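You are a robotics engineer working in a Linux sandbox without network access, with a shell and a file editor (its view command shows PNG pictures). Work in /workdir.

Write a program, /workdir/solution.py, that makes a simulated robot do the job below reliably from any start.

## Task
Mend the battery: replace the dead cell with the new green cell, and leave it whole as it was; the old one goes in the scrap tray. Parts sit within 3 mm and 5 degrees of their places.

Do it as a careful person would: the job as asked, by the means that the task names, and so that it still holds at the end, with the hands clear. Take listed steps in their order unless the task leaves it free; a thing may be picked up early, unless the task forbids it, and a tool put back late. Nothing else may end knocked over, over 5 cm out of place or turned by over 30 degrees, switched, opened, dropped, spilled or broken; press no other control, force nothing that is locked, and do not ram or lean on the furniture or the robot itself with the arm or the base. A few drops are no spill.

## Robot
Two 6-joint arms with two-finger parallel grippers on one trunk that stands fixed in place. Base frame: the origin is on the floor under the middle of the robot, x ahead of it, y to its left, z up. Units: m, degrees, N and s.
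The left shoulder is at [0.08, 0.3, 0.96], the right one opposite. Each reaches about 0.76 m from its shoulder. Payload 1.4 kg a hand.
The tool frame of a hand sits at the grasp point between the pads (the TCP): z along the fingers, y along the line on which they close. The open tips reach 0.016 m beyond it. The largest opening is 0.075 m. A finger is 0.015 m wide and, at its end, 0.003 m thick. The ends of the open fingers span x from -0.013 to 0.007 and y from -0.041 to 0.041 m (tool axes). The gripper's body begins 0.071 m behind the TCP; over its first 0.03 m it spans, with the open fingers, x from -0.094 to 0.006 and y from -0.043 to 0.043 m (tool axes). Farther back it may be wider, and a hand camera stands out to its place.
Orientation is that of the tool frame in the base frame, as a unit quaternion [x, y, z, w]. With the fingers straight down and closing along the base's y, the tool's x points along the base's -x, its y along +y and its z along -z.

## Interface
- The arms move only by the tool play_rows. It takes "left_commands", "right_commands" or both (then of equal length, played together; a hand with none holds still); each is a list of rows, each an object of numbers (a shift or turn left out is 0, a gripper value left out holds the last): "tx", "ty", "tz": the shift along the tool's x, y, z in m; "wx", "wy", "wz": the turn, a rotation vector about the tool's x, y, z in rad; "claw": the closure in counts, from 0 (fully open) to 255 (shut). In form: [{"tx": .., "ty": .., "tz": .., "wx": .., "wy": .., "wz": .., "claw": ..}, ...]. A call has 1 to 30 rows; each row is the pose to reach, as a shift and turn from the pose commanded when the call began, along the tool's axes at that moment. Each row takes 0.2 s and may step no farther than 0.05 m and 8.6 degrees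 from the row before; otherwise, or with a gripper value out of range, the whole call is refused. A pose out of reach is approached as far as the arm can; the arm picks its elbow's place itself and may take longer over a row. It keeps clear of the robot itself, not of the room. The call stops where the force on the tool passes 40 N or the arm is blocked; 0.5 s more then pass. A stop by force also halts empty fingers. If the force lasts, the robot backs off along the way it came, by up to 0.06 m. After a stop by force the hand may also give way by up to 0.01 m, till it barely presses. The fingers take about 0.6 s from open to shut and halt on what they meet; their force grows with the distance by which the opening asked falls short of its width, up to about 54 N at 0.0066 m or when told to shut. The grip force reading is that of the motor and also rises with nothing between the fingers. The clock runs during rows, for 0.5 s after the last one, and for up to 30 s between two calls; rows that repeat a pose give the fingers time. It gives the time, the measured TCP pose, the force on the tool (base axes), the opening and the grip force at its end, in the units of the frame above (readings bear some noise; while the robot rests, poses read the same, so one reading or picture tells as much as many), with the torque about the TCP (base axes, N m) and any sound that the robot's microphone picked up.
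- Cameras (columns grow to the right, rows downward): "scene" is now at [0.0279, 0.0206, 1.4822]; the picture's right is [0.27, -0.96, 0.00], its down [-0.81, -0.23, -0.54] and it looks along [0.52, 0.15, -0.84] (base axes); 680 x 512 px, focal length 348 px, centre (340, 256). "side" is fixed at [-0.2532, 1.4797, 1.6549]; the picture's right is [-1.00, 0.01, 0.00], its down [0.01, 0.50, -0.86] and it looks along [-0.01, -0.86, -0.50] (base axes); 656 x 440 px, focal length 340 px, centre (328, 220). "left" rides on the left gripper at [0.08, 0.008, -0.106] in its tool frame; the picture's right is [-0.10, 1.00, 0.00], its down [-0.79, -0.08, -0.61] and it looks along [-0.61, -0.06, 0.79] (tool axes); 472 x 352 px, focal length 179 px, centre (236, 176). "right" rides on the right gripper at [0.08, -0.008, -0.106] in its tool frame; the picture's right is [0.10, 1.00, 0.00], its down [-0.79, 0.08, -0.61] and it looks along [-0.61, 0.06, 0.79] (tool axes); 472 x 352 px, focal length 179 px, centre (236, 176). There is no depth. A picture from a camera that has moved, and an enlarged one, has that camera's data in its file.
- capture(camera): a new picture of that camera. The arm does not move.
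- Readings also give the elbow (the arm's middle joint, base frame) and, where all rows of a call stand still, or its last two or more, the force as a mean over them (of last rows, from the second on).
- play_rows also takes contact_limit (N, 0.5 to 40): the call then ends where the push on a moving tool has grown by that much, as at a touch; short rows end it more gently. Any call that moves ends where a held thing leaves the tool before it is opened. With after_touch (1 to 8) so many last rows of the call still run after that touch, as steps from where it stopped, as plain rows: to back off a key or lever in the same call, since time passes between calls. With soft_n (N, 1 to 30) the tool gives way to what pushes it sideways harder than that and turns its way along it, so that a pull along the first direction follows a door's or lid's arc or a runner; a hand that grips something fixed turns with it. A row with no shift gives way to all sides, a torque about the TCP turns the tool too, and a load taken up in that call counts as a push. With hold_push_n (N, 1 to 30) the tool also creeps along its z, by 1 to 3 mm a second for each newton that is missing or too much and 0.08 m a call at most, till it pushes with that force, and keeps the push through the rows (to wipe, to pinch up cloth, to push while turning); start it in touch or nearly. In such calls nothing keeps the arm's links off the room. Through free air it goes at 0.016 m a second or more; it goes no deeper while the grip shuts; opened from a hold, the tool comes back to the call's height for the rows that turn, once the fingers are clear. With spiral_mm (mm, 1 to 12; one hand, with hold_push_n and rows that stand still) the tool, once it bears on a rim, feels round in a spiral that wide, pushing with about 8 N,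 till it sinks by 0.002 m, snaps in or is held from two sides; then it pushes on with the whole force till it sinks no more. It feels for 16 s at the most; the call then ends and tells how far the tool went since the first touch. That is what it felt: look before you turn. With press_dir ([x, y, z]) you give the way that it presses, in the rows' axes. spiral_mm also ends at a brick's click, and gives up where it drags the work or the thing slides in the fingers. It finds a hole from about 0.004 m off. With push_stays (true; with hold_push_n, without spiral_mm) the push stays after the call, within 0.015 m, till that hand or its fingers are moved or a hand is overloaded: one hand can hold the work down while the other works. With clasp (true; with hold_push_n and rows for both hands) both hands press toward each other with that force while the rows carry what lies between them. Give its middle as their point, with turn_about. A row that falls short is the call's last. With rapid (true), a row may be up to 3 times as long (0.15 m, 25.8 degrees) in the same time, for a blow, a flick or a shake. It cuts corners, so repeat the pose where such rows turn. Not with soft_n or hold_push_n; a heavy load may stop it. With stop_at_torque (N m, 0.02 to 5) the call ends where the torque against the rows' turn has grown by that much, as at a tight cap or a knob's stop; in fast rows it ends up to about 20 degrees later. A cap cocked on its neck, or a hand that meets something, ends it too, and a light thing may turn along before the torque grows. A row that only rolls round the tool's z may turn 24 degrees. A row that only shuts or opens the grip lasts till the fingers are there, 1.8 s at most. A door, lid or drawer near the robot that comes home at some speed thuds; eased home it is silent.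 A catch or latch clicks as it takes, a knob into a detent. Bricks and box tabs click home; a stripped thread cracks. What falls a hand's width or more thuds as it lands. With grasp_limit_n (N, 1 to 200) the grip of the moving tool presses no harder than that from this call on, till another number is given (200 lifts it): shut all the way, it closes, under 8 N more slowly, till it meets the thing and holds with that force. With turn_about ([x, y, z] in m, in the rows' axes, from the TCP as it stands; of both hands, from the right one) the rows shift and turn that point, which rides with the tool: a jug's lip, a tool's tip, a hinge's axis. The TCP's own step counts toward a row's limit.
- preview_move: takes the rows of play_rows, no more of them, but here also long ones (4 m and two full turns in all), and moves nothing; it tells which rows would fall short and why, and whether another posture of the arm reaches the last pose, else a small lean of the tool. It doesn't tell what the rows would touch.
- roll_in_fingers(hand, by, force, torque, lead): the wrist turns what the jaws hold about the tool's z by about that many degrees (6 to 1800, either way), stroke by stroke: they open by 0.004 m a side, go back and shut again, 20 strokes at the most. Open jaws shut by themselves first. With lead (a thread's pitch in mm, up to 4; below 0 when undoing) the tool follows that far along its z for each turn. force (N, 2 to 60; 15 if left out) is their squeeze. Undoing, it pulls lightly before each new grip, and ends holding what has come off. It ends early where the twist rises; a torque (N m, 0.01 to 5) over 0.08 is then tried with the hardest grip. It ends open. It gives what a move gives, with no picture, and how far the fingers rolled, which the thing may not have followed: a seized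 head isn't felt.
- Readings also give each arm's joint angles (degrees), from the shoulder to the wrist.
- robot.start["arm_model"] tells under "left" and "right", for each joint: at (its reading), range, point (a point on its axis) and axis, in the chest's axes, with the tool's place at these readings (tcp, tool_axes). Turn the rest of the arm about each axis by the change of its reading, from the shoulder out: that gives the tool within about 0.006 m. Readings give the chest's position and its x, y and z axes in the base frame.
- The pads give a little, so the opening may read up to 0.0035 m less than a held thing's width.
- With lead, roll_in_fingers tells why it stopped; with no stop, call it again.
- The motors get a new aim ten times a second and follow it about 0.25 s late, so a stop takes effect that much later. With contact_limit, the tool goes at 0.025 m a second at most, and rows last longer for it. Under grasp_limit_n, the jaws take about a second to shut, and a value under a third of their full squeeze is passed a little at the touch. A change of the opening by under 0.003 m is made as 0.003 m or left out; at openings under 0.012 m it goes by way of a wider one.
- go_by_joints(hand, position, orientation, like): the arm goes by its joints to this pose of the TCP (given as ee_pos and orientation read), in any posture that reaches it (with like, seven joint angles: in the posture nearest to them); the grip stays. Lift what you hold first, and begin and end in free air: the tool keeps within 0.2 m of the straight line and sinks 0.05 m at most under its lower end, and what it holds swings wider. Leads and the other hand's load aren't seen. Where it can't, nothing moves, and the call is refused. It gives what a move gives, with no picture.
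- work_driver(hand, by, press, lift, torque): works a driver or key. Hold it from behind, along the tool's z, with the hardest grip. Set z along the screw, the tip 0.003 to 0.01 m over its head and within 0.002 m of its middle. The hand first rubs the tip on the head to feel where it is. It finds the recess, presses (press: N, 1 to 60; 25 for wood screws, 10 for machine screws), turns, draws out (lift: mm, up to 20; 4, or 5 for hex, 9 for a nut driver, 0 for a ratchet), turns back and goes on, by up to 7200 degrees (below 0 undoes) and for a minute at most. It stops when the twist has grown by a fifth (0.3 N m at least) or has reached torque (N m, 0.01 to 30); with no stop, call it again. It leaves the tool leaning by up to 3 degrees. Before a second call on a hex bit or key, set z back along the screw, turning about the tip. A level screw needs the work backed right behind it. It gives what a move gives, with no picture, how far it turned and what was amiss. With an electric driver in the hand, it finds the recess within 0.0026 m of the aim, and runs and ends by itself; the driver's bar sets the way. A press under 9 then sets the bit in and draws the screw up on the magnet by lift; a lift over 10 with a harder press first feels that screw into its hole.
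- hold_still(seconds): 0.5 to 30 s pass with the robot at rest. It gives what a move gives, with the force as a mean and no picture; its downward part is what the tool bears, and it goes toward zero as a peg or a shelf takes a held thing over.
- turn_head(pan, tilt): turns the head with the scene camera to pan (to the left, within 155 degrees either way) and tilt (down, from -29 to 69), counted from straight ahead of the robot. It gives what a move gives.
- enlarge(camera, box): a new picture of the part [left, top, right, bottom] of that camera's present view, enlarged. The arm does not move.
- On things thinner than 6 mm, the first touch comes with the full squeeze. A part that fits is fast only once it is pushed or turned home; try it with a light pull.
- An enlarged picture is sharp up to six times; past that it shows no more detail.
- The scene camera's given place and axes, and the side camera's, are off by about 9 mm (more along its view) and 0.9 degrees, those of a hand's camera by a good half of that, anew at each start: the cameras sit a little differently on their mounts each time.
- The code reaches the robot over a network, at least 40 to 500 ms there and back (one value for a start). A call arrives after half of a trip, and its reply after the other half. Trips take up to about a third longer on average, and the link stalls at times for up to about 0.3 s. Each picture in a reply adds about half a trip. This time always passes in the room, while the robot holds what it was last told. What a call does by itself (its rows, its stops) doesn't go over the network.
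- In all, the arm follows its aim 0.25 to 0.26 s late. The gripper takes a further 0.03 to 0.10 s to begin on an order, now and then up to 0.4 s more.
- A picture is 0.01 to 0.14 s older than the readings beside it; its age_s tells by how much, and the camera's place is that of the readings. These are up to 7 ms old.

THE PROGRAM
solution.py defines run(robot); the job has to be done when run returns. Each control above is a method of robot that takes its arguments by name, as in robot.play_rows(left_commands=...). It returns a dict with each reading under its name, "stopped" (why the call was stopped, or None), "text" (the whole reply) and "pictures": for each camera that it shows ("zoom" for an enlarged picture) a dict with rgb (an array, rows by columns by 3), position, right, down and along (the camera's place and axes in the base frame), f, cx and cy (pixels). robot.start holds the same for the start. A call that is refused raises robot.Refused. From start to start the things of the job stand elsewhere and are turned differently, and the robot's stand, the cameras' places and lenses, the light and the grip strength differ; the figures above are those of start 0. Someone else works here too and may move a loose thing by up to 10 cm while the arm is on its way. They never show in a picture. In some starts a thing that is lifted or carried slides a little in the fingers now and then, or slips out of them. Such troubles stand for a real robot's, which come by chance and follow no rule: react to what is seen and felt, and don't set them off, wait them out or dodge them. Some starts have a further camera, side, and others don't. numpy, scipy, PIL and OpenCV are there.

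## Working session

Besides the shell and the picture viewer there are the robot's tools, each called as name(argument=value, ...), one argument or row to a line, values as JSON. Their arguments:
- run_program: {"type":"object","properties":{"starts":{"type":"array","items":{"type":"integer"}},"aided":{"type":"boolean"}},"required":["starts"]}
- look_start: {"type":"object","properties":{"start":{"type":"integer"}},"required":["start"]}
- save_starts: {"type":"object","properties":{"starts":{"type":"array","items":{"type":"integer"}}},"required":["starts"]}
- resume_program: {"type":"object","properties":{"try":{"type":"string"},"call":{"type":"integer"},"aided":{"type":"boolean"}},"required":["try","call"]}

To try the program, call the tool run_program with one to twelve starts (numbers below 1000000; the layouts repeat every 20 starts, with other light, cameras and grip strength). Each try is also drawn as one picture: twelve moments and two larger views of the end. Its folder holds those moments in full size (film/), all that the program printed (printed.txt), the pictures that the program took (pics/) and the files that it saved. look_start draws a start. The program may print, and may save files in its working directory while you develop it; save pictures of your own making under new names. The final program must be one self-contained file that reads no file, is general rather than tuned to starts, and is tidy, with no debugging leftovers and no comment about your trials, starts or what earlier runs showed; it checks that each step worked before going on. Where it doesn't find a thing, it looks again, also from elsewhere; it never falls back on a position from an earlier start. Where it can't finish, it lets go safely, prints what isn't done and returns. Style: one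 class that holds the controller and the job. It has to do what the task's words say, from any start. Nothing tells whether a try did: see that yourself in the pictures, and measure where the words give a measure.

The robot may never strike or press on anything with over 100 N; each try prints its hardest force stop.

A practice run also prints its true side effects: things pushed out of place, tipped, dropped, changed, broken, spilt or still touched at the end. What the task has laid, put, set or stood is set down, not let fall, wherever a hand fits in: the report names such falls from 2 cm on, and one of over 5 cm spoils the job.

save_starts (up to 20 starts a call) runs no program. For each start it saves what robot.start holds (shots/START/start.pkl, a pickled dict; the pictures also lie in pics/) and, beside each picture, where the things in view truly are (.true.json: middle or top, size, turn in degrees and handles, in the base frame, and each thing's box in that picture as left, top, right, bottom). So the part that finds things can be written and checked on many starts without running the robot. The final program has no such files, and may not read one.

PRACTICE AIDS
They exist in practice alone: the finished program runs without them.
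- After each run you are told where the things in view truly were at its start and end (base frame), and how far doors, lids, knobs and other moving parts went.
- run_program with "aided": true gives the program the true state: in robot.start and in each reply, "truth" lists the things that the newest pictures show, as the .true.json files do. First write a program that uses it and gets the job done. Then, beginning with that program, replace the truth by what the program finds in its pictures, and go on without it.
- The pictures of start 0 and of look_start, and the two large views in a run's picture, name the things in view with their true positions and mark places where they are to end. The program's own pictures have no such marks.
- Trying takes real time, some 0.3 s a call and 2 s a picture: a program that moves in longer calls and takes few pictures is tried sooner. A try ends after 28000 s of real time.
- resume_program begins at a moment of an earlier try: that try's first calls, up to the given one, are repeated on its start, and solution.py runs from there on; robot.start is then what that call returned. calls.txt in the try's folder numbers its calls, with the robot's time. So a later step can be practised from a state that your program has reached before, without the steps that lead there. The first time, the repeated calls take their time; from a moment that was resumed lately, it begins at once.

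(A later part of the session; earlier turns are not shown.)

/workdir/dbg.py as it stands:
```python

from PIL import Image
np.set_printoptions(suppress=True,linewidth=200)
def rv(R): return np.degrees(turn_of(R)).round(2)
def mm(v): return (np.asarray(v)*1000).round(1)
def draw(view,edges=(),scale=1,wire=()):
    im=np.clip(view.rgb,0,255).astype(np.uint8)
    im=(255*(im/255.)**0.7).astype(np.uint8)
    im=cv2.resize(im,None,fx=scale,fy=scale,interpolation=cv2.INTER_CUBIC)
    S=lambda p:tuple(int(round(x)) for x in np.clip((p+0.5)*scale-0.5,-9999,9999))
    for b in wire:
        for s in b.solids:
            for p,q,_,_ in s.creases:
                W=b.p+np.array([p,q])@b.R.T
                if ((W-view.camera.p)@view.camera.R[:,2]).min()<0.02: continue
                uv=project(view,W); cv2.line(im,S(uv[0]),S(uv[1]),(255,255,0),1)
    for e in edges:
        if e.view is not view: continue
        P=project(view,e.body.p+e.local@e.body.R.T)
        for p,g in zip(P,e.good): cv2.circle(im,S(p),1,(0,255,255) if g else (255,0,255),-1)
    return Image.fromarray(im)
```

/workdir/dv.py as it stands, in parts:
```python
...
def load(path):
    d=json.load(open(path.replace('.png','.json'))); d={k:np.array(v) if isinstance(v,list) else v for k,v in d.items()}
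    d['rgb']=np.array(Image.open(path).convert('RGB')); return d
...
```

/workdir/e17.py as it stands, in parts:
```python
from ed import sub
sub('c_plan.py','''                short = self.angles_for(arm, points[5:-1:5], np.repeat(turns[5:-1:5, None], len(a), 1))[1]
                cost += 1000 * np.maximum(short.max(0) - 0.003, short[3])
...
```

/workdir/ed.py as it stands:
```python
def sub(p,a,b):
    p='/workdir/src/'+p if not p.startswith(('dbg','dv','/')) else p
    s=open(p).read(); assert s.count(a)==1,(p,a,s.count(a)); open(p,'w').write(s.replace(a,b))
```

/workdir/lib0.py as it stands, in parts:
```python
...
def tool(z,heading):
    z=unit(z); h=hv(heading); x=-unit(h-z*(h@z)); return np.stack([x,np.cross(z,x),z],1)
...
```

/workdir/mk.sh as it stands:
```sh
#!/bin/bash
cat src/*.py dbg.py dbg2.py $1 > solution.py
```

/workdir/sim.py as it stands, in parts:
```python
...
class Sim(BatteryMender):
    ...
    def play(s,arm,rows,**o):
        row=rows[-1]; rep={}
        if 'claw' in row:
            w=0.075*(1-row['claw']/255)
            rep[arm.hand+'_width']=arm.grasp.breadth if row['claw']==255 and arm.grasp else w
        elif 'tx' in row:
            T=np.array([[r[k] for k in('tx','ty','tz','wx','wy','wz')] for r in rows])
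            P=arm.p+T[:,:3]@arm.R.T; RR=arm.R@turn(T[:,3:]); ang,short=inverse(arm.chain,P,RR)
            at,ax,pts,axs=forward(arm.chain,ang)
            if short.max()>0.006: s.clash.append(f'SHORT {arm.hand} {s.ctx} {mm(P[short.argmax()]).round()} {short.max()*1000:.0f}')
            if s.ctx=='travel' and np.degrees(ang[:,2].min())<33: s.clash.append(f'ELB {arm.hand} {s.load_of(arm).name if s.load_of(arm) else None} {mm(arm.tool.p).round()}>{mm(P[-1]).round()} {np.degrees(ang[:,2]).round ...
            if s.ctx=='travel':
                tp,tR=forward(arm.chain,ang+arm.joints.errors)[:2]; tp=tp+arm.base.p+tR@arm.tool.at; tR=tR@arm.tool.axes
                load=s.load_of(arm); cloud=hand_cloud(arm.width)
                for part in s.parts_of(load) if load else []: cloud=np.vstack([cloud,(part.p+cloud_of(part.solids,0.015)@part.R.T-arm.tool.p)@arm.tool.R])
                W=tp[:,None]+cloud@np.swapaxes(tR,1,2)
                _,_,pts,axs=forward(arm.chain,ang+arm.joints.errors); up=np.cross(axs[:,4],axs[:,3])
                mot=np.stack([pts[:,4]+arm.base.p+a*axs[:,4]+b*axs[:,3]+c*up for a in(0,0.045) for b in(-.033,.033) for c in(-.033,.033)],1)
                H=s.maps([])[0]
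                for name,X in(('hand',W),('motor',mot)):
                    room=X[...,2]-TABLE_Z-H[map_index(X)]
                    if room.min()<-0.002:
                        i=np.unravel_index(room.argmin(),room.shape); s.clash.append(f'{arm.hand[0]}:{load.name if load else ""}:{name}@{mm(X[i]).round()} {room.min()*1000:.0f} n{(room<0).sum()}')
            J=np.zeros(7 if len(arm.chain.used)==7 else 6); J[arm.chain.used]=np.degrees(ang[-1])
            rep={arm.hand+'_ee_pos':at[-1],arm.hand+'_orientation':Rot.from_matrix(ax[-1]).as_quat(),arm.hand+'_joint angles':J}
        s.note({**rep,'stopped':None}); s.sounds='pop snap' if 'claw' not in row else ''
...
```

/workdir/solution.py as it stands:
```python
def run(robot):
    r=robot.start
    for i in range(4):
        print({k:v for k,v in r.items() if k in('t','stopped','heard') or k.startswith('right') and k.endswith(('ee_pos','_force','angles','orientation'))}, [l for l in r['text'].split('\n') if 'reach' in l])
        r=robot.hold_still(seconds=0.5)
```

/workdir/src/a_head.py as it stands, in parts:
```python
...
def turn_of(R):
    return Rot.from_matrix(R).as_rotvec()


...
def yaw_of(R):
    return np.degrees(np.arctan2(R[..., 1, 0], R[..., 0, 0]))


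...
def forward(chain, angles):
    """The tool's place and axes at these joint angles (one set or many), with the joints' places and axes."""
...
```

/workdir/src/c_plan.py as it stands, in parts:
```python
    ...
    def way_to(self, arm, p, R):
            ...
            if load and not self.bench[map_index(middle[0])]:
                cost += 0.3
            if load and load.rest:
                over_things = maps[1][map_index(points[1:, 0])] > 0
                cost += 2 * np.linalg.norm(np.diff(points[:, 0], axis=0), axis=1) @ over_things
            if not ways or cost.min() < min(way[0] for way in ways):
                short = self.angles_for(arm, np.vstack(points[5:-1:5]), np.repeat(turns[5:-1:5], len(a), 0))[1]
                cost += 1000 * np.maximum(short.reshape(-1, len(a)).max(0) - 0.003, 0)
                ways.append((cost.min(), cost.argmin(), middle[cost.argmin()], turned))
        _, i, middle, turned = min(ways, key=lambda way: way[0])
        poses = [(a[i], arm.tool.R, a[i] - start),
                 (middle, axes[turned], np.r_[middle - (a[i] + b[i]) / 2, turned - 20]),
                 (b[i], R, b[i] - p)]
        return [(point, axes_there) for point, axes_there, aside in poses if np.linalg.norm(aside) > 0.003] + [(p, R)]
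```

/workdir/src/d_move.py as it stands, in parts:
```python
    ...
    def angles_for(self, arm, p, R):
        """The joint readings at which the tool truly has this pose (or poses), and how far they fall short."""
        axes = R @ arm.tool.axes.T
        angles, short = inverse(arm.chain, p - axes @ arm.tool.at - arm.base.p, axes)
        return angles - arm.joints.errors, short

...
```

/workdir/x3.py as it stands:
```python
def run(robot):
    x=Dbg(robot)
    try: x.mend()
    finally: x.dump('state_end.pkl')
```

```bash
cd /workdir; cp src/c_plan.py /tmp/c_plan_keep.py; python3 - <<'E'
import sys; sys.path.insert(0,'/workdir')
from ed import sub
sub('c_plan.py','''                ways.append((cost.min(), cost.argmin(), middle[cost.argmin()], turned))
''','''                ways.append((cost.min(), cost.argmin(), middle[cost.argmin()], turned))
                if load and load.name == "dead cell": import sys; print(np.round(bend, 2), turned, round(cost.min(), 2), round(strain.reshape(-1, len(a)).max(0)[cost.argmin()], 2), middle[cost.argmin()].round(3), np.degrees(angles[:, 2]).reshape(-1, len(a))[:, cost.argmin()].round(), (short.reshape(-1, len(a))[:, cost.argmin()]*1000).round(), file=sys.stderr)
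''')
E
python3 sim.py - '[0]' 3 2>&1 | cut -c1-200 | awk '{print}' | sort -k4,4n | head -40; cp /tmp/c_plan_keep.py src/c_plan.py
```

```text
[0.   0.06] 36 1.96 0.05 [0.509 0.024 0.806] [50. 43. 39. 41. 48. 52. 54.] [0. 0. 0. 0. 0. 0. 0.]
[0. 0.] 20 2.04 0.0 [ 0.509 -0.036  0.814] [53. 51. 50. 48. 48. 49. 51.] [0. 0. 0. 0. 0. 0. 0.]
[0.   0.06] 20 3.73 1.83 [0.509 0.024 0.806] [49. 39. 28. 28. 28. 38. 47.] [0. 0. 1. 4. 1. 0. 0.]
[0.12 0.  ] 4 38.74 36.81 [ 0.629 -0.036  0.806] [29. 28. 28. 28. 28. 28. 28.] [ 0. 12. 25. 39. 29. 18.  5.]
[0.   0.06] 4 7.68 5.68 [0.509 0.024 0.806] [47. 35. 28. 28. 28. 28. 39.] [0. 0. 3. 8. 6. 2. 0.]
[0.06 0.06] 36 13.09 11.15 [0.569 0.024 0.806] [40. 28. 28. 28. 28. 28. 45.] [ 0.  4. 10. 14.  7.  0.  0.]
[0.   0.12] 20 17.56 15.61 [0.509 0.084 0.806] [42. 28. 28. 28. 28. 28. 41.] [ 0.  3. 11. 18. 10.  3.  0.]
3 0 OK 18s way 1s cover:l~>0.43,0.27,-60 clamp:l~>0.57,0.19,-60 dead:r>0.59,-0.12,165 CLASH ['ELB right dead cell [431.  44. 806.]>[509.  24. 806.] [54. 50. 45. 40. 36. 31. 28. 28. 28. 30. 34. 38.]'] 
[0.12 0.  ] 20 31.74 29.82 [ 0.629 -0.036  0.806] [33. 28. 28. 28. 28. 28. 28.] [ 0. 10. 21. 32. 23. 12.  1.]
[0.18 0.  ] 20 53.57 51.62 [ 0.689 -0.036  0.806] [28. 28. 28. 28. 28. 28. 28.] [ 4. 19. 36. 54. 38. 23.  6.]
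[0.06 0.06] 20 22.43 20.5 [0.569 0.024 0.806] [38. 28. 28. 28. 28. 28. 35.] [ 0.  6. 15. 23. 15.  7.  0.]
[0.06 0.06] 4 27.01 25.06 [0.569 0.024 0.806] [36. 28. 28. 28. 28. 28. 28.] [ 0.  8. 17. 27. 20. 12.  2.]
[0.06 0.12] 36 27.32 25.37 [0.569 0.084 0.806] [29. 28. 28. 28. 28. 28. 38.] [ 0. 11. 20. 28. 16.  6.  0.]
[0.12 0.06] 36 32.01 30.08 [0.629 0.024 0.806] [28. 28. 28. 28. 28. 28. 30.] [ 1. 13. 24. 32. 21. 10.  0.]
[0.06 0.12] 20 35.36 33.44 [0.569 0.084 0.806] [28. 28. 28. 28. 28. 28. 28.] [ 0. 12. 24. 36. 24. 12.  1.]
[0.12 0.  ] 36 20.19 18.26 [ 0.629 -0.036  0.806] [36. 28. 28. 28. 28. 28. 38.] [ 0.  7. 15. 21. 13.  5.  0.]
[0.06 0.12] 4 37.98 36.04 [0.569 0.084 0.806] [28. 28. 28. 28. 28. 28. 28.] [ 1. 13. 26. 38. 28. 17.  4.]
[0.12 0.06] 20 42.24 40.33 [0.629 0.024 0.806] [28. 28. 28. 28. 28. 28. 28.] [ 2. 15. 29. 43. 30. 17.  3.]
[0.12 0.12] 36 46.0 44.04 [0.629 0.084 0.806] [28. 28. 28. 28. 28. 28. 28.] [ 4. 20. 34. 46. 30. 16.  2.]
[0.12 0.06] 4 47.29 45.37 [0.629 0.024 0.806] [28. 28. 28. 28. 28. 28. 28.] [ 3. 17. 32. 48. 36. 22.  7.]
[0.12 0.12] 20 54.99 53.05 [0.629 0.084 0.806] [28. 28. 28. 28. 28. 28. 28.] [ 5. 21. 38. 55. 39. 22.  6.]
[0.12 0.12] 4 58.19 56.23 [0.629 0.084 0.806] [28. 28. 28. 28. 28. 28. 28.] [ 5. 23. 40. 59. 43. 27.  9.]
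```

```bash
cd /workdir; python3 - <<'E'
import sys; sys.path.insert(0,'/workdir')
from ed import sub
sub('c_plan.py','''        poses = [(a[i], arm.tool.R, a[i] - start),
''','''        if load and load.name == "dead cell":
            import sys; m = self.angles_for(arm, middle, axes[turned])[0]
            print(turned, np.degrees([arm.joints.angles, m, goal]).round(), file=sys.stderr)
            ex = forward(arm.chain, arm.joints.angles + arm.joints.errors + np.linspace(0, 1, 5)[:, None] * (m - arm.joints.angles))[1]
            print(ex[:, :, 2].round(2), yaw_of(ex).round(), axes[[0, 9, 18, 27, 36]][:, :, 2].round(2), yaw_of(axes[[0, 9, 18, 27, 36]]).round(), np.degrees(arm.joints.errors).round(1), np.degrees(turn_of(arm.tool.axes)).round(1), file=sys.stderr)
        poses = [(a[i], arm.tool.R, a[i] - start),
''')
E
python3 sim.py - '[0]' 3 2>&1 | cut -c1-200 ; cp /tmp/c_plan_keep.py src/c_plan.py
```

```text
36 [[ 38.  60.  58.  58.  62. -81.]
 [ 38.  67.  41.  55. 107.  37.]
 [ 22.  61.  55.  42. 106.  34.]]
[[-0.24  0.4  -0.88]
 [-0.08  0.3  -0.95]
 [ 0.09  0.19 -0.98]
 [ 0.25  0.07 -0.96]
 [ 0.41 -0.05 -0.91]] [ -60.  -90. -119. -149.  179.] [[-0.24  0.4  -0.88]
 [-0.06  0.33 -0.94]
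 [ 0.12  0.23 -0.97]
 [ 0.27  0.1  -0.96]
 [ 0.41 -0.05 -0.91]] [ -60.  -89. -119. -149.  179.] [0. 0. 0. 0. 0. 0.] [0. 0. 0.]
3 0 OK 20s way 1s cover:l~>0.43,0.27,-60 clamp:l~>0.57,0.19,-60 dead:r>0.59,-0.12,165 CLASH ['ELB right dead cell [431.  44. 806.]>[509.  24. 806.] [54. 50. 45. 40. 36. 31. 28. 28. 28. 30. 34. 38.]'] 
```

```bash
cd /workdir; python3 - <<'E'
import sys; sys.path.insert(0,'/workdir')
from ed import sub
sub('c_plan.py','''        poses = [(a[i], arm.tool.R, a[i] - start),
''','''        if load and load.name == "dead cell":
            import sys; m = self.angles_for(arm, middle, axes[turned])[0]
            P = np.linspace(a[i], middle, 5)
            ex = forward(arm.chain, arm.joints.angles + arm.joints.errors + np.linspace(0, 1, 5)[:, None] * (m - arm.joints.angles))[1]
            print(np.degrees(self.angles_for(arm, P, ex)[0]).round(), np.degrees(self.angles_for(arm, P, axes[[0, 9, 18, 27, 36]])[0]).round(), arm.chain.points.round(3), file=sys.stderr)
        poses = [(a[i], arm.tool.R, a[i] - start),
''')
E
python3 sim.py - '[0]' 3 2>&1 | cut -c1-200 ; cp /tmp/c_plan_keep.py src/c_plan.py
```

```text
[[ 38.  59.  56.  61.  62. -81.]
 [ 39.  65.  43.  64.  74. -51.]
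 [ 39.  72.  30.  67.  85. -21.]
 [ 39.  73.  28.  65.  96.   8.]
 [ 38.  67.  41.  55. 107.  37.]] [[ 38.  59.  56.  61.  62. -81.]
 [ 39.  62.  50.  59.  73. -51.]
 [ 39.  66.  43.  58.  84. -21.]
 [ 39.  68.  39.  57.  95.   7.]
 [ 38.  67.  41.  55. 107.  37.]] [[ 0.06  -0.3    0.919]
 [ 0.077 -0.289  0.96 ]
 [ 0.143 -0.249  1.212]
 [ 0.357 -0.116  1.198]
 [ 0.391 -0.095  1.124]
 [ 0.358 -0.115  1.088]]
3 0 OK 20s way 1s cover:l~>0.43,0.27,-60 clamp:l~>0.57,0.19,-60 dead:r>0.59,-0.12,165 CLASH ['ELB right dead cell [431.  44. 806.]>[509.  24. 806.] [54. 50. 45. 40. 36. 31. 28. 28. 28. 30. 34. 38.]'] 
```

```bash
cd /workdir; sed -i 's/min(np.radians(40), goal\[2\]/min(np.radians(50), goal[2]/' src/c_plan.py; sed -i 's/np.degrees(ang\[:,2\].min())<33/np.degrees(ang[:,2].min())<38/' sim.py; grep -c "import sys" src/*.py; bash simall.sh - '[0,1]';  sed -E 's/(way [0-9]+s).*(CLASH.*)/\1 \2/; s/(way [0-9]+s) [a-z].*/\1/' sim.txt | cut -c1-420
```

```text
src/a_head.py:0
src/b_core.py:0
src/c_plan.py:0
src/d_move.py:0
src/e_job.py:0
0 0 OK 16s way 1s
0 1 OK 16s way 1s
1 0 OK 21s way 1s
1 1 OK 20s way 1s
2 0 OK 19s way 1s
2 1 OK 18s way 1s
3 0 OK 22s way 1s
3 1 OK 24s way 1s
4 0 OK 21s way 2s CLASH ['l::hand@[218. 456. 954.] -11 n4'] 
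4 1 OK 20s way 2s CLASH ['l::hand@[218. 456. 954.] -11 n4'] 
5 0 OK 11s way 1s
5 1 OK 11s way 1s
6 0 OK 21s way 1s
6 1 OK 25s way 1s
7 0 OK 19s way 1s
7 1 OK 18s way 1s
8 0 OK 13s way 1s
8 1 OK 13s way 1s
9 0 OK 14s way 1s CLASH ['l::hand@[209. 453. 954.] -11 n4'] 
9 1 OK 14s way 1s CLASH ['l::hand@[209. 453. 954.] -11 n4'] 
10 0 OK 15s way 1s CLASH ['ELB left None [529. 487. 810.]>[515. 480. 871.] [40. 34.]'] 
10 1 OK 15s way 2s CLASH ['ELB left None [529. 487. 810.]>[515. 480. 871.] [40. 34.]'] 
11 0 OK 11s way 1s
11 1 OK 12s way 1s
12 0 OK 13s way 1s
12 1 OK 14s way 1s
13 0 OK 16s way 1s
13 1 OK 17s way 1s
14 0 OK 23s way 1s
14 1 OK 24s way 1s
15 0 OK 20s way 1s
15 1 OK 20s way 1s
16 0 OK 25s way 2s
16 1 OK 23s way 2s
17 0 OK 13s way 2s
17 1 OK 12s way 2s
18 0 OK 17s way 1s
18 1 OK 17s way 1s
19 0 OK 12s way 1s
19 1 OK 12s way 1s
```

```bash
cd /workdir; cp -r src src_v7; ./mk.sh x3.py
```

```text
(no output)
```

run_program(
  starts=[131,132,133,134,135,136,137,138,139,140,141,143],
)

```text
start 131: the program ran to its end; ended at 322 s after 302 calls; force stops 0; side effects: none; picture: runs/052_start131/film.png
truly, at the start (base frame, m): battery shell middle [0.577, 0.253, 0.755], turned -53.0 degrees; green cell middle [0.421, 0.158, 0.749], turned -71.0 degrees; black battery cover middle [0.568, 0.265, 0.766], turned -53.0 degrees; scrap tray top [0.55, 0.103, 0.744], turned 46.0 degrees; red controller card middle [0.294, 0.502, 0.786], turned -45.0 degrees; cradle middle [0.334, 0.299, 0.747], turned -45.0 degrees; blue bumper middle [0.212, 0.404, 0.747], turned -45.0 degrees; white dust filter middle [0.253, 0.543, 0.79], turned -45.0 degrees; red bumper middle [0.18, 0.437, 0.747], turned -45.0 degrees; fan rack middle [0.253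, 0.543, 0.75], turned -45.0 degrees; case fan middle [0.215, 0.581, 0.781], turned -45.0 degrees; yellow bumper middle [0.147, 0.47, 0.747], turned -45.0 degrees; green bumper middle [0.115, 0.502, 0.747], turned -45.0 degrees; scrap tray middle [0.55, 0.103, 0.752], turned 46.0 degrees; black knurled nut middle [0.053, 0.547, 0.748], turned -45.0 degrees; leaflet middle [0.732, 0.401, 0.873], turned -33.0 degrees
truly, at the end (base frame, m): battery shell middle [0.582, 0.252, 0.755], turned -52.0 degrees; black battery cover middle [0.573, 0.264, 0.766], turned -52.0 degrees; dead cell middle [0.554, 0.1, 0.753], turned 16.0 degrees; scrap tray top [0.55, 0.103, 0.744], turned 46.0 degrees; red controller card middle [0.294, 0.502, 0.786], turned -45.0 degrees; white dust filter middle [0.253, 0.543, 0.79], turned -45.0 degrees; blue bumper middle [0.212, 0.404, 0.747], turned -45.0 degrees; red bumper middle [0.18, 0.437, 0.747], turned -45.0 degrees; yellow bumper middle [0.147, 0.47, 0.747], turned -45.0 degrees; case fan middle [0.215, 0.581, 0.781], turned -45.0 degrees; green bumper middle [0.115, 0.502, 0.747], turned -45.0 degrees; fan rack middle [0.253, 0.543, 0.75], turned -45.0 degrees; cradle middle [0.334, 0.299, 0.747], turned -45.0 degrees; drive store base middle [0.066, 0.702, 0.814], turned -45.0 degrees; top bar middle [0.144, 0.78, 0.753], turned -45.0 degrees
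The battery is mended, and the dead cell is in the scrap tray.

start 132: the program ran to its end; ended at 317 s after 289 calls; force stops 0; side effects: none; picture: runs/052_start132/film.png
truly, at the start (base frame, m): battery shell middle [0.463, 0.17, 0.755], turned -29.0 degrees; green cell middle [0.442, 0.027, 0.749], turned -130.0 degrees; black battery cover middle [0.45, 0.177, 0.766], turned -29.0 degrees; scrap tray top [0.593, -0.107, 0.744], turned -45.0 degrees; cradle middle [0.299, 0.193, 0.747], turned -45.0 degrees; red controller card middle [0.259, 0.396, 0.786], turned -45.0 degrees; blue bumper middle [0.177, 0.298, 0.747], turned -45.0 degrees; white dust filter middle [0.218, 0.437, 0.79], turned -45.0 degrees; leaflet middle [0.615, 0.333, 0.873], turned -40.0 degrees; fan rack middle [0.218, 0.437, 0.75], turned -45.0 degrees; yellow bumper middle [0.112, 0.363, 0.747], turned -45.0 degrees; case fan middle [0.18, 0.475, 0.781], turned -45.0 degrees; green bumper middle [0.079, 0.396, 0.747], turned -45.0 degrees; scrap tray middle [0.593, -0.107, 0.752], turned -45.0 degrees
truly, at the end (base frame, m): battery shell middle [0.465, 0.168, 0.755], turned -30.0 degrees; green cell middle [0.449, 0.171, 0.757], turned -30.0 degrees; black battery cover middle [0.452, 0.175, 0.766], turned -30.0 degrees; dead cell middle [0.591, -0.108, 0.753], turned -29.0 degrees; scrap tray top [0.593, -0.108, 0.744], turned -45.0 degrees; red controller card middle [0.259, 0.396, 0.786], turned -45.0 degrees; white dust filter middle [0.218, 0.437, 0.79], turned -45.0 degrees; case fan middle [0.18, 0.475, 0.781], turned -45.0 degrees; fan rack middle [0.218, 0.437, 0.75], turned -45.0 degrees; yellow bumper middle [0.112, 0.363, 0.747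], turned -45.0 degrees; blue bumper middle [0.177, 0.298, 0.747], turned -45.0 degrees; green bumper middle [0.079, 0.396, 0.747], turned -45.0 degrees; drive store base middle [0.03, 0.596, 0.814], turned -45.0 degrees; cradle middle [0.299, 0.193, 0.747], turned -45.0 degrees; top bar middle [0.108, 0.674, 0.753], turned -45.0 degrees; leaflet middle [0.245, 0.811, 0.873], turned -45.0 degrees
The battery is mended, and the dead cell is in the scrap tray.

start 133: the program ran to its end; ended at 322 s after 278 calls; force stops 0; side effects: none; picture: runs/052_start133/film.png
truly, at the start (base frame, m): battery shell middle [0.543, 0.16, 0.755], turned -31.0 degrees; green cell middle [0.356, 0.156, 0.749], turned -17.0 degrees; black battery cover middle [0.53, 0.168, 0.766], turned -31.0 degrees; scrap tray top [0.435, 0.047, 0.744], turned -145.0 degrees; cradle middle [0.264, 0.228, 0.747], turned -45.0 degrees; scrap tray middle [0.435, 0.047, 0.752], turned -145.0 degrees; red controller card middle [0.224, 0.431, 0.786], turned -45.0 degrees; red bumper middle [0.109, 0.366, 0.747], turned -45.0 degrees; white dust filter middle [0.182, 0.472, 0.79], turned -45.0 degrees; fan rack middle [0.182, 0.472, 0.75], turned -45.0 degrees; yellow bumper middle [0.076, 0.399, 0.747], turned -45.0 degrees; case fan middle [0.144, 0.511, 0.781], turned -45.0 degrees; green bumper middle [0.044, 0.431, 0.747], turned -45.0 degrees; leaflet middle [0.674, 0.385, 0.873], turned -28.0 degrees
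truly, at the end (base frame, m): battery shell middle [0.538, 0.157, 0.755], turned -31.0 degrees; green cell middle [0.522, 0.16, 0.757], turned -31.0 degrees; black battery cover middle [0.525, 0.164, 0.766], turned -31.0 degrees; dead cell middle [0.437, 0.047, 0.753], turned 35.0 degrees; scrap tray top [0.435, 0.047, 0.744], turned -145.0 degrees; red controller card middle [0.224, 0.431, 0.786], turned -45.0 degrees; white dust filter middle [0.182, 0.472, 0.79], turned -45.0 degrees; case fan middle [0.144, 0.511, 0.781], turned -45.0 degrees; fan rack middle [0.182, 0.472, 0.75], turned -45.0 degrees; red bumper middle [0.109, 0.366, 0.747], turned -45.0 degrees; yellow bumper middle [0.076, 0.399, 0.747], turned -45.0 degrees; green bumper middle [0.044, 0.431, 0.747], turned -45.0 degrees; cradle middle [0.264, 0.228, 0.747], turned -45.0 degrees; scrap tray middle [0.435, 0.047, 0.752], turned -145.0 degrees; drive store base middle [-0.005, 0.631, 0.814], turned -45.0 degrees; top bar middle [0.073, 0.709, 0.753], turned -45.0 degrees
The battery is mended, and the dead cell is in the scrap tray.

start 134: the program ran to its end; ended at 378 s after 295 calls; force stops 0; side effects: none; picture: runs/052_start134/film.png
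truly, at the start (base frame, m): battery shell middle [0.39, 0.313, 0.755], turned -32.0 degrees; green cell middle [0.202, 0.307, 0.749], turned -138.0 degrees; black battery cover middle [0.378, 0.321, 0.766], turned -32.0 degrees; scrap tray top [0.538, 0.153, 0.744], turned -133.0 degrees; red controller card middle [0.224, 0.431, 0.786], turned -45.0 degrees; white dust filter middle [0.182, 0.472, 0.79], turned -45.0 degrees; fan rack middle [0.182, 0.472, 0.75], turned -45.0 degrees; case fan middle [0.144, 0.511, 0.781], turned -45.0 degrees; blue bumper middle [0.141, 0.334, 0.747], turned -45.0 degrees; cradle middle [0.264, 0.228, 0.747], turned -45.0 degrees; red bumper middle [0.109, 0.366, 0.747], turned -45.0 degrees; yellow bumper middle [0.076, 0.399, 0.747], turned -45.0 degrees; green bumper middle [0.044, 0.431, 0.747], turned -45.0 degrees; scrap tray middle [0.538, 0.153, 0.752], turned -133.0 degrees; black knurled nut middle [-0.018, 0.476, 0.748], turned -45.0 degrees; drive store base middle [-0.005, 0.631, 0.814], turned -45.0 degrees
truly, at the end (base frame, m): battery shell middle [0.39, 0.311, 0.755], turned -32.0 degrees; black battery cover middle [0.378, 0.319, 0.766], turned -32.0 degrees; dead cell middle [0.538, 0.153, 0.753], turned 45.0 degrees; scrap tray top [0.538, 0.153, 0.744], turned -133.0 degrees; red controller card middle [0.224, 0.431, 0.786], turned -45.0 degrees; white dust filter middle [0.182, 0.472, 0.79], turned -45.0 degrees; case fan middle [0.144, 0.511, 0.781], turned -45.0 degrees; fan rack middle [0.182, 0.472, 0.75], turned -45.0 degrees; red bumper middle [0.109, 0.366, 0.747], turned -45.0 degrees; yellow bumper middle [0.076, 0.399, 0.747], turned -45.0 degrees; green bumper middle [0.044, 0.431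, 0.747], turned -45.0 degrees; cradle middle [0.264, 0.228, 0.747], turned -45.0 degrees; black knurled nut middle [-0.018, 0.476, 0.748], turned -45.0 degrees; drive store base middle [-0.005, 0.631, 0.814], turned -45.0 degrees; top bar middle [0.073, 0.709, 0.753], turned -45.0 degrees; leaflet middle [0.21, 0.846, 0.873], turned -45.0 degrees
The battery is mended, and the dead cell is in the scrap tray.

start 135: the program ran to its end; ended at 315 s after 273 calls; force stops 0; side effects: none; picture: runs/052_start135/film.png
truly, at the start (base frame, m): battery shell middle [0.497, 0.247, 0.755], turned -62.0 degrees; green cell middle [0.407, 0.146, 0.749], turned -172.0 degrees; black battery cover middle [0.49, 0.26, 0.766], turned -62.0 degrees; scrap tray top [0.628, -0.072, 0.744], turned -45.0 degrees; cradle middle [0.334, 0.228, 0.747], turned -45.0 degrees; red controller card middle [0.294, 0.431, 0.786], turned -45.0 degrees; blue bumper middle [0.212, 0.334, 0.747], turned -45.0 degrees; white dust filter middle [0.253, 0.472, 0.79], turned -45.0 degrees; red bumper middle [0.18, 0.366, 0.747], turned -45.0 degrees; fan rack middle [0.253, 0.472, 0.75], turned -45.0 degrees; yellow bumper middle [0.147, 0.399, 0.747], turned -45.0 degrees; case fan middle [0.215, 0.511, 0.781], turned -45.0 degrees; green bumper middle [0.115, 0.431, 0.747], turned -45.0 degrees; scrap tray middle [0.628, -0.072, 0.752], turned -45.0 degrees
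truly, at the end (base frame, m): battery shell middle [0.494, 0.244, 0.755], turned -61.0 degrees; green cell middle [0.483, 0.254, 0.757], turned -61.0 degrees; black battery cover middle [0.487, 0.257, 0.766], turned -61.0 degrees; dead cell middle [0.619, -0.063, 0.753], turned -46.0 degrees; scrap tray top [0.628, -0.072, 0.744], turned -45.0 degrees; red controller card middle [0.294, 0.431, 0.786], turned -45.0 degrees; white dust filter middle [0.253, 0.472, 0.79], turned -45.0 degrees; case fan middle [0.215, 0.511, 0.781], turned -45.0 degrees; fan rack middle [0.253, 0.472, 0.75], turned -45.0 degrees; red bumper middle [0.18, 0.366, 0.747], turned -45.0 degrees; yellow bumper middle [0.147, 0.399, 0.747], turned -45.0 degrees; blue bumper middle [0.212, 0.334, 0.747], turned -45.0 degrees; green bumper middle [0.115, 0.431, 0.747], turned -45.0 degrees; drive store base middle [0.066, 0.631, 0.814], turned -45.0 degrees; cradle middle [0.334, 0.228, 0.747], turned -45.0 degrees; top bar middle [0.144, 0.709, 0.753], turned -45.0 degrees
Trouble: the clamp strip is not where it should be
The battery is mended, and the dead cell is in the scrap tray.

start 136: the program ran to its end; ended at 307 s after 223 calls; force stops 0; side effects: none; picture: runs/052_start136/film.png
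truly, at the start (base frame, m): battery shell middle [0.466, 0.164, 0.755], turned -64.0 degrees; green cell middle [0.369, -0.021, 0.749], turned -12.0 degrees; black battery cover middle [0.459, 0.178, 0.766], turned -64.0 degrees; scrap tray top [0.569, -0.116, 0.744], turned -77.0 degrees; red controller card middle [0.294, 0.29, 0.786], turned -45.0 degrees; white dust filter middle [0.253, 0.331, 0.79], turned -45.0 degrees; cradle middle [0.334, 0.087, 0.747], turned -45.0 degrees; blue bumper middle [0.212, 0.192, 0.747], turned -45.0 degrees; fan rack middle [0.253, 0.331, 0.75], turned -45.0 degrees; red bumper middle [0.18, 0.225, 0.747], turned -45.0 degrees; case fan middle [0.215, 0.369, 0.781], turned -45.0 degrees; yellow bumper middle [0.147, 0.257, 0.747], turned -45.0 degrees; scrap tray middle [0.569, -0.116, 0.752], turned -77.0 degrees; drive store base middle [0.076, 0.458, 0.822], turned -27.0 degrees; leaflet middle [0.77, 0.134, 0.873], turned -42.0 degrees
truly, at the end (base frame, m): battery shell middle [0.46, 0.177, 0.755], turned -62.0 degrees; green cell middle [0.416, 0.25, 0.757], turned -62.0 degrees; green cell middle [0.367, -0.067, 0.749], turned -31.0 degrees; green cell middle [0.481, 0.126, 0.757], turned -62.0 degrees; white clamp strip middle [0.409, 0.129, 0.746], turned -60.0 degrees; black battery cover middle [0.493, 0.384, 0.758], turned -76.0 degrees; dead cell middle [0.568, -0.12, 0.753], turned -48.0 degrees; scrap tray top [0.569, -0.116, 0.744], turned -77.0 degrees; case fan middle [0.215, 0.369, 0.781], turned -45.0 degrees; white dust filter middle [0.253, 0.331, 0.79], turned -45.0 degrees; red controller card middle [0.294, 0.29, 0.786], turned -45.0 degrees; fan rack middle [0.253, 0.331, 0.75], turned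 -45.0 degrees; drive store base middle [0.076, 0.458, 0.822], turned -27.0 degrees; top bar middle [0.144, 0.568, 0.753], turned -45.0 degrees; leaflet middle [0.281, 0.705, 0.873], turned -45.0 degrees; red bumper middle [0.18, 0.225, 0.747], turned -45.0 degrees
Trouble: the new cell slipped out of the fingers
Trouble: the new cell is not where it should be
Trouble: the left hand does not get to its place
Trouble: the left hand does not get to its place
Trouble: the left hand does not get to its place
Trouble: the left hand does not get to its place
Trouble: the left hand does not get to its place
Trouble: the left hand does not get to its place
Trouble: the left hand does not get to its place
Not done: putting the new cell in; fitting the clamp strip; fitting the cover; putting the battery back in its place; the last check

start 137: the program ran to its end; ended at 305 s after 277 calls; force stops 0; side effects: none; picture: runs/052_start137/film.png
truly, at the start (base frame, m): battery shell middle [0.564, 0.261, 0.755], turned -77.0 degrees; green cell middle [0.423, 0.409, 0.749], turned -110.0 degrees; black battery cover middle [0.56, 0.275, 0.766], turned -77.0 degrees; scrap tray top [0.628, -0.001, 0.744], turned -45.0 degrees; cradle middle [0.334, 0.299, 0.747], turned -45.0 degrees; blue bumper middle [0.212, 0.404, 0.747], turned -45.0 degrees; red controller card middle [0.294, 0.502, 0.786], turned -45.0 degrees; red bumper middle [0.18, 0.437, 0.747], turned -45.0 degrees; yellow bumper middle [0.147, 0.47, 0.747], turned -45.0 degrees; white dust filter middle [0.253, 0.543, 0.79], turned -45.0 degrees; fan rack middle [0.253, 0.543, 0.75], turned -45.0 degrees; green bumper middle [0.115, 0.502, 0.747], turned -45.0 degrees; case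 fan middle [0.215, 0.581, 0.781], turned -45.0 degrees; black knurled nut middle [0.053, 0.547, 0.748], turned -45.0 degrees; scrap tray middle [0.628, -0.001, 0.752], turned -45.0 degrees
truly, at the end (base frame, m): battery shell middle [0.571, 0.258, 0.755], turned -76.0 degrees; green cell middle [0.562, 0.271, 0.757], turned -76.0 degrees; black battery cover middle [0.567, 0.273, 0.766], turned -76.0 degrees; dead cell middle [0.628, -0.002, 0.753], turned -30.0 degrees; scrap tray top [0.628, -0.001, 0.744], turned -45.0 degrees; red controller card middle [0.294, 0.502, 0.786], turned -45.0 degrees; white dust filter middle [0.253, 0.543, 0.79], turned -45.0 degrees; red bumper middle [0.18, 0.437, 0.747], turned -45.0 degrees; blue bumper middle [0.212, 0.404, 0.747], turned -45.0 degrees; yellow bumper middle [0.147, 0.47, 0.747], turned -45.0 degrees; case fan middle [0.215, 0.581, 0.781], turned -45.0 degrees; green bumper middle [0.115, 0.502, 0.747], turned -45.0 degrees; fan rack middle [0.253, 0.543, 0.75], turned -45.0 degrees; black knurled nut middle [0.053, 0.547, 0.748], turned -45.0 degrees; cradle middle [0.334, 0.299, 0.747], turned -45.0 degrees; drive store base middle [0.066, 0.702, 0.814], turned -45.0 degrees
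The battery is mended, and the dead cell is in the scrap tray.

start 138: the program ran to its end; ended at 488 s after 310 calls; force stops 0; side effects: none; picture: runs/052_start138/film.png
truly, at the start (base frame, m): battery shell middle [0.516, 0.221, 0.755], turned -55.0 degrees; green cell middle [0.416, 0.089, 0.749], turned 4.0 degrees; black battery cover middle [0.507, 0.234, 0.766], turned -55.0 degrees; scrap tray top [0.628, -0.072, 0.744], turned -45.0 degrees; red controller card middle [0.294, 0.431, 0.786], turned -45.0 degrees; cradle middle [0.334, 0.228, 0.747], turned -45.0 degrees; blue bumper middle [0.212, 0.334, 0.747], turned -45.0 degrees; white dust filter middle [0.253, 0.472, 0.79], turned -45.0 degrees; red bumper middle [0.18, 0.366, 0.747], turned -45.0 degrees; fan rack middle [0.253, 0.472, 0.75], turned -45.0 degrees; case fan middle [0.215, 0.511, 0.781], turned -45.0 degrees; yellow bumper middle [0.147, 0.399, 0.747], turned -45.0 degrees; green bumper middle [0.115, 0.431, 0.747], turned -45.0 degrees; leaflet middle [0.721, 0.358, 0.873], turned -58.0 degrees; scrap tray middle [0.628, -0.072, 0.752], turned -45.0 degrees
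truly, at the end (base frame, m): battery shell middle [0.517, 0.217, 0.755], turned -55.0 degrees; green cell middle [0.504, 0.226, 0.757], turned -55.0 degrees; black battery cover middle [0.509, 0.229, 0.766], turned -55.0 degrees; dead cell middle [0.621, -0.062, 0.753], turned -45.0 degrees; scrap tray top [0.628, -0.072, 0.744], turned -45.0 degrees; red controller card middle [0.294, 0.431, 0.786], turned -45.0 degrees; white dust filter middle [0.253, 0.472, 0.79], turned -45.0 degrees; case fan middle [0.215, 0.511, 0.781], turned -45.0 degrees; fan rack middle [0.253, 0.472, 0.75], turned -45.0 degrees; red bumper middle [0.18, 0.366, 0.747], turned -45.0 degrees; yellow bumper middle [0.147, 0.399, 0.747], turned -45.0 degrees; blue bumper middle [0.212, 0.334, 0.747], turned -45.0 degrees; green bumper middle [0.115, 0.431, 0.747], turned -45.0 degrees; cradle middle [0.334, 0.228, 0.747], turned -45.0 degrees; drive store base middle [0.066, 0.631, 0.814], turned -45.0 degrees; top bar middle [0.144, 0.709, 0.753], turned -45.0 degrees
Trouble: the dead cell slipped out of the fingers
The battery is mended, and the dead cell is in the scrap tray.

start 139: the program ran to its end; ended at 389 s after 318 calls; force stops 0; side effects: none; picture: runs/052_start139/film.png
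truly, at the start (base frame, m): battery shell middle [0.464, 0.268, 0.755], turned -40.0 degrees; green cell middle [0.317, 0.169, 0.749], turned 95.0 degrees; black battery cover middle [0.453, 0.278, 0.766], turned -40.0 degrees; scrap tray top [0.653, -0.01, 0.744], turned 134.0 degrees; red controller card middle [0.33, 0.396, 0.786], turned -45.0 degrees; white dust filter middle [0.289, 0.437, 0.79], turned -45.0 degrees; case fan middle [0.25, 0.475, 0.781], turned -45.0 degrees; fan rack middle [0.289, 0.437, 0.75], turned -45.0 degrees; blue bumper middle [0.247, 0.298, 0.747], turned -45.0 degrees; red bumper middle [0.215, 0.331, 0.747], turned -45.0 degrees; yellow bumper middle [0.182, 0.363, 0.747], turned -45.0 degrees; green bumper middle [0.15, 0.396, 0.747], turned -45.0 degrees; cradle middle [0.37, 0.193, 0.747], turned -45.0 degrees; black knurled nut middle [0.088, 0.441, 0.748], turned -45.0 degrees; drive store base middle [0.101, 0.596, 0.814], turned -45.0 degrees; top bar middle [0.179, 0.674, 0.753], turned -45.0 degrees
truly, at the end (base frame, m): battery shell middle [0.467, 0.266, 0.755], turned -39.0 degrees; green cell middle [0.453, 0.272, 0.757], turned -39.0 degrees; black battery cover middle [0.455, 0.276, 0.766], turned -39.0 degrees; dead cell middle [0.647, -0.002, 0.753], turned -15.0 degrees; scrap tray top [0.653, -0.01, 0.744], turned 134.0 degrees; case fan middle [0.25, 0.475, 0.781], turned -45.0 degrees; white dust filter middle [0.289, 0.437, 0.79], turned -45.0 degrees; red controller card middle [0.33, 0.396, 0.786], turned -45.0 degrees; green bumper middle [0.15, 0.396, 0.747], turned -45.0 degrees; yellow bumper middle [0.182, 0.363, 0.747], turned -45.0 degrees; fan rack middle [0.289, 0.437, 0.75], turned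 -45.0 degrees; red bumper middle [0.215, 0.331, 0.747], turned -45.0 degrees; black knurled nut middle [0.088, 0.441, 0.748], turned -45.0 degrees; blue bumper middle [0.247, 0.298, 0.747], turned -45.0 degrees; drive store base middle [0.101, 0.596, 0.814], turned -45.0 degrees; top bar middle [0.179, 0.674, 0.753], turned -45.0 degrees
The battery is mended, and the dead cell is in the scrap tray.

start 140: the program ran to its end; ended at 486 s after 350 calls; force stops 0; side effects: none; picture: runs/052_start140/film.png
truly, at the start (base frame, m): battery shell middle [0.487, 0.237, 0.755], turned -25.0 degrees; green cell middle [0.381, 0.15, 0.749], turned 66.0 degrees; black battery cover middle [0.473, 0.244, 0.766], turned -25.0 degrees; scrap tray top [0.64, 0.035, 0.744], turned 90.0 degrees; red controller card middle [0.294, 0.431, 0.786], turned -45.0 degrees; white dust filter middle [0.253, 0.472, 0.79], turned -45.0 degrees; blue bumper middle [0.212, 0.334, 0.747], turned -45.0 degrees; cradle middle [0.334, 0.228, 0.747], turned -45.0 degrees; fan rack middle [0.253, 0.472, 0.75], turned -45.0 degrees; case fan middle [0.215, 0.511, 0.781], turned -45.0 degrees; red bumper middle [0.18, 0.366, 0.747], turned -45.0 degrees; yellow bumper middle [0.147, 0.399, 0.747], turned -45.0 degrees; green bumper middle [0.115, 0.431, 0.747], turned -45.0 degrees; scrap tray middle [0.64, 0.035, 0.752], turned 90.0 degrees; leaflet middle [0.772, 0.304, 0.873], turned -52.0 degrees; drive store base middle [0.066, 0.631, 0.814], turned -45.0 degrees
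truly, at the end (base frame, m): battery shell middle [0.487, 0.239, 0.755], turned -25.0 degrees; green cell middle [0.471, 0.241, 0.757], turned -25.0 degrees; black battery cover middle [0.473, 0.245, 0.766], turned -25.0 degrees; dead cell middle [0.637, 0.044, 0.753], turned -44.0 degrees; scrap tray top [0.64, 0.035, 0.744], turned 90.0 degrees; white dust filter middle [0.253, 0.472, 0.79], turned -45.0 degrees; red controller card middle [0.294, 0.431, 0.786], turned -45.0 degrees; case fan middle [0.215, 0.511, 0.781], turned -45.0 degrees; fan rack middle [0.253, 0.472, 0.75], turned -45.0 degrees; yellow bumper middle [0.147, 0.399, 0.747], turned -45.0 degrees; red bumper middle [0.18, 0.366, 0.747], turned -45.0 degrees; green bumper middle [0.115, 0.431, 0.747], turned -45.0 degrees; blue bumper middle [0.212, 0.334, 0.747], turned -45.0 degrees; drive store base middle [0.066, 0.631, 0.814], turned -45.0 degrees; cradle middle [0.334, 0.228, 0.747], turned -45.0 degrees; top bar middle [0.144, 0.709, 0.753], turned -45.0 degrees
Trouble: the new cell slipped out of the fingers
Trouble: the cover slipped out of the fingers
The battery is mended, and the dead cell is in the scrap tray.

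start 141: the program ran to its end; ended at 310 s after 241 calls; force stops 0; side effects: none; picture: runs/052_start141/film.png
truly, at the start (base frame, m): battery shell middle [0.494, 0.2, 0.755], turned -82.0 degrees; green cell middle [0.403, 0.065, 0.749], turned 177.0 degrees; black battery cover middle [0.492, 0.215, 0.766], turned -82.0 degrees; scrap tray top [0.588, -0.014, 0.744], turned -19.0 degrees; cradle middle [0.299, 0.193, 0.747], turned -45.0 degrees; red controller card middle [0.259, 0.396, 0.786], turned -45.0 degrees; blue bumper middle [0.177, 0.298, 0.747], turned -45.0 degrees; white dust filter middle [0.218, 0.437, 0.79], turned -45.0 degrees; fan rack middle [0.218, 0.437, 0.75], turned -45.0 degrees; case fan middle [0.18, 0.475, 0.781], turned -45.0 degrees; yellow bumper middle [0.112, 0.363, 0.747], turned -45.0 degrees; scrap tray middle [0.588, -0.014, 0.752], turned -19.0 degrees; green bumper middle [0.079, 0.396, 0.747], turned -45.0 degrees
truly, at the end (base frame, m): battery shell middle [0.501, 0.218, 0.755], turned -79.0 degrees; green cell middle [0.493, 0.231, 0.757], turned -79.0 degrees; black battery cover middle [0.498, 0.233, 0.766], turned -79.0 degrees; dead cell middle [0.595, -0.017, 0.753], turned -34.0 degrees; scrap tray top [0.588, -0.015, 0.744], turned -19.0 degrees; white dust filter middle [0.218, 0.437, 0.79], turned -45.0 degrees; red controller card middle [0.259, 0.396, 0.786], turned -45.0 degrees; case fan middle [0.18, 0.475, 0.781], turned -45.0 degrees; fan rack middle [0.218, 0.437, 0.75], turned -45.0 degrees; yellow bumper middle [0.112, 0.363, 0.747], turned -45.0 degrees; green bumper middle [0.079, 0.396, 0.747], turned -45.0 degrees; blue bumper middle [0.177, 0.298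, 0.747], turned -45.0 degrees; drive store base middle [0.03, 0.596, 0.814], turned -45.0 degrees; top bar middle [0.108, 0.674, 0.753], turned -45.0 degrees; cradle middle [0.299, 0.193, 0.747], turned -45.0 degrees; leaflet middle [0.245, 0.811, 0.873], turned -45.0 degrees
The battery is mended, and the dead cell is in the scrap tray.

start 143: the program ran to its end; ended at 318 s after 251 calls; force stops 0; side effects: none; picture: runs/052_start143/film.png
truly, at the start (base frame, m): battery shell middle [0.441, 0.044, 0.755], turned -59.0 degrees; green cell middle [0.527, 0.114, 0.749], turned 15.0 degrees; black battery cover middle [0.434, 0.057, 0.766], turned -59.0 degrees; scrap tray top [0.593, -0.107, 0.744], turned -45.0 degrees; cradle middle [0.299, 0.193, 0.747], turned -45.0 degrees; blue bumper middle [0.177, 0.298, 0.747], turned -45.0 degrees; red controller card middle [0.259, 0.396, 0.786], turned -45.0 degrees; scrap tray middle [0.593, -0.107, 0.752], turned -45.0 degrees; white dust filter middle [0.218, 0.437, 0.79], turned -45.0 degrees; yellow bumper middle [0.112, 0.363, 0.747], turned -45.0 degrees; fan rack middle [0.218, 0.437, 0.75], turned -45.0 degrees; case fan middle [0.18, 0.475, 0.781], turned -45.0 degrees; green bumper middle [0.079, 0.396, 0.747], turned -45.0 degrees
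truly, at the end (base frame, m): battery shell middle [0.445, 0.055, 0.755], turned -57.0 degrees; green cell middle [0.433, 0.065, 0.757], turned -57.0 degrees; black battery cover middle [0.437, 0.068, 0.766], turned -58.0 degrees; dead cell middle [0.6, -0.108, 0.753], turned 167.0 degrees; scrap tray top [0.593, -0.108, 0.744], turned -45.0 degrees; red controller card middle [0.259, 0.396, 0.786], turned -45.0 degrees; white dust filter middle [0.218, 0.437, 0.79], turned -45.0 degrees; case fan middle [0.18, 0.475, 0.781], turned -45.0 degrees; fan rack middle [0.218, 0.437, 0.75], turned -45.0 degrees; yellow bumper middle [0.112, 0.363, 0.747], turned -45.0 degrees; blue bumper middle [0.177, 0.298, 0.747], turned -45.0 degrees; green bumper middle [0.079, 0.396, 0.747], turned -45.0 degrees; drive store base middle [0.03, 0.596, 0.814], turned -45.0 degrees; cradle middle [0.299, 0.193, 0.747], turned -45.0 degrees; top bar middle [0.108, 0.674, 0.753], turned -45.0 degrees; leaflet middle [0.245, 0.811, 0.873], turned -45.0 degrees
The battery is mended, and the dead cell is in the scrap tray.
```

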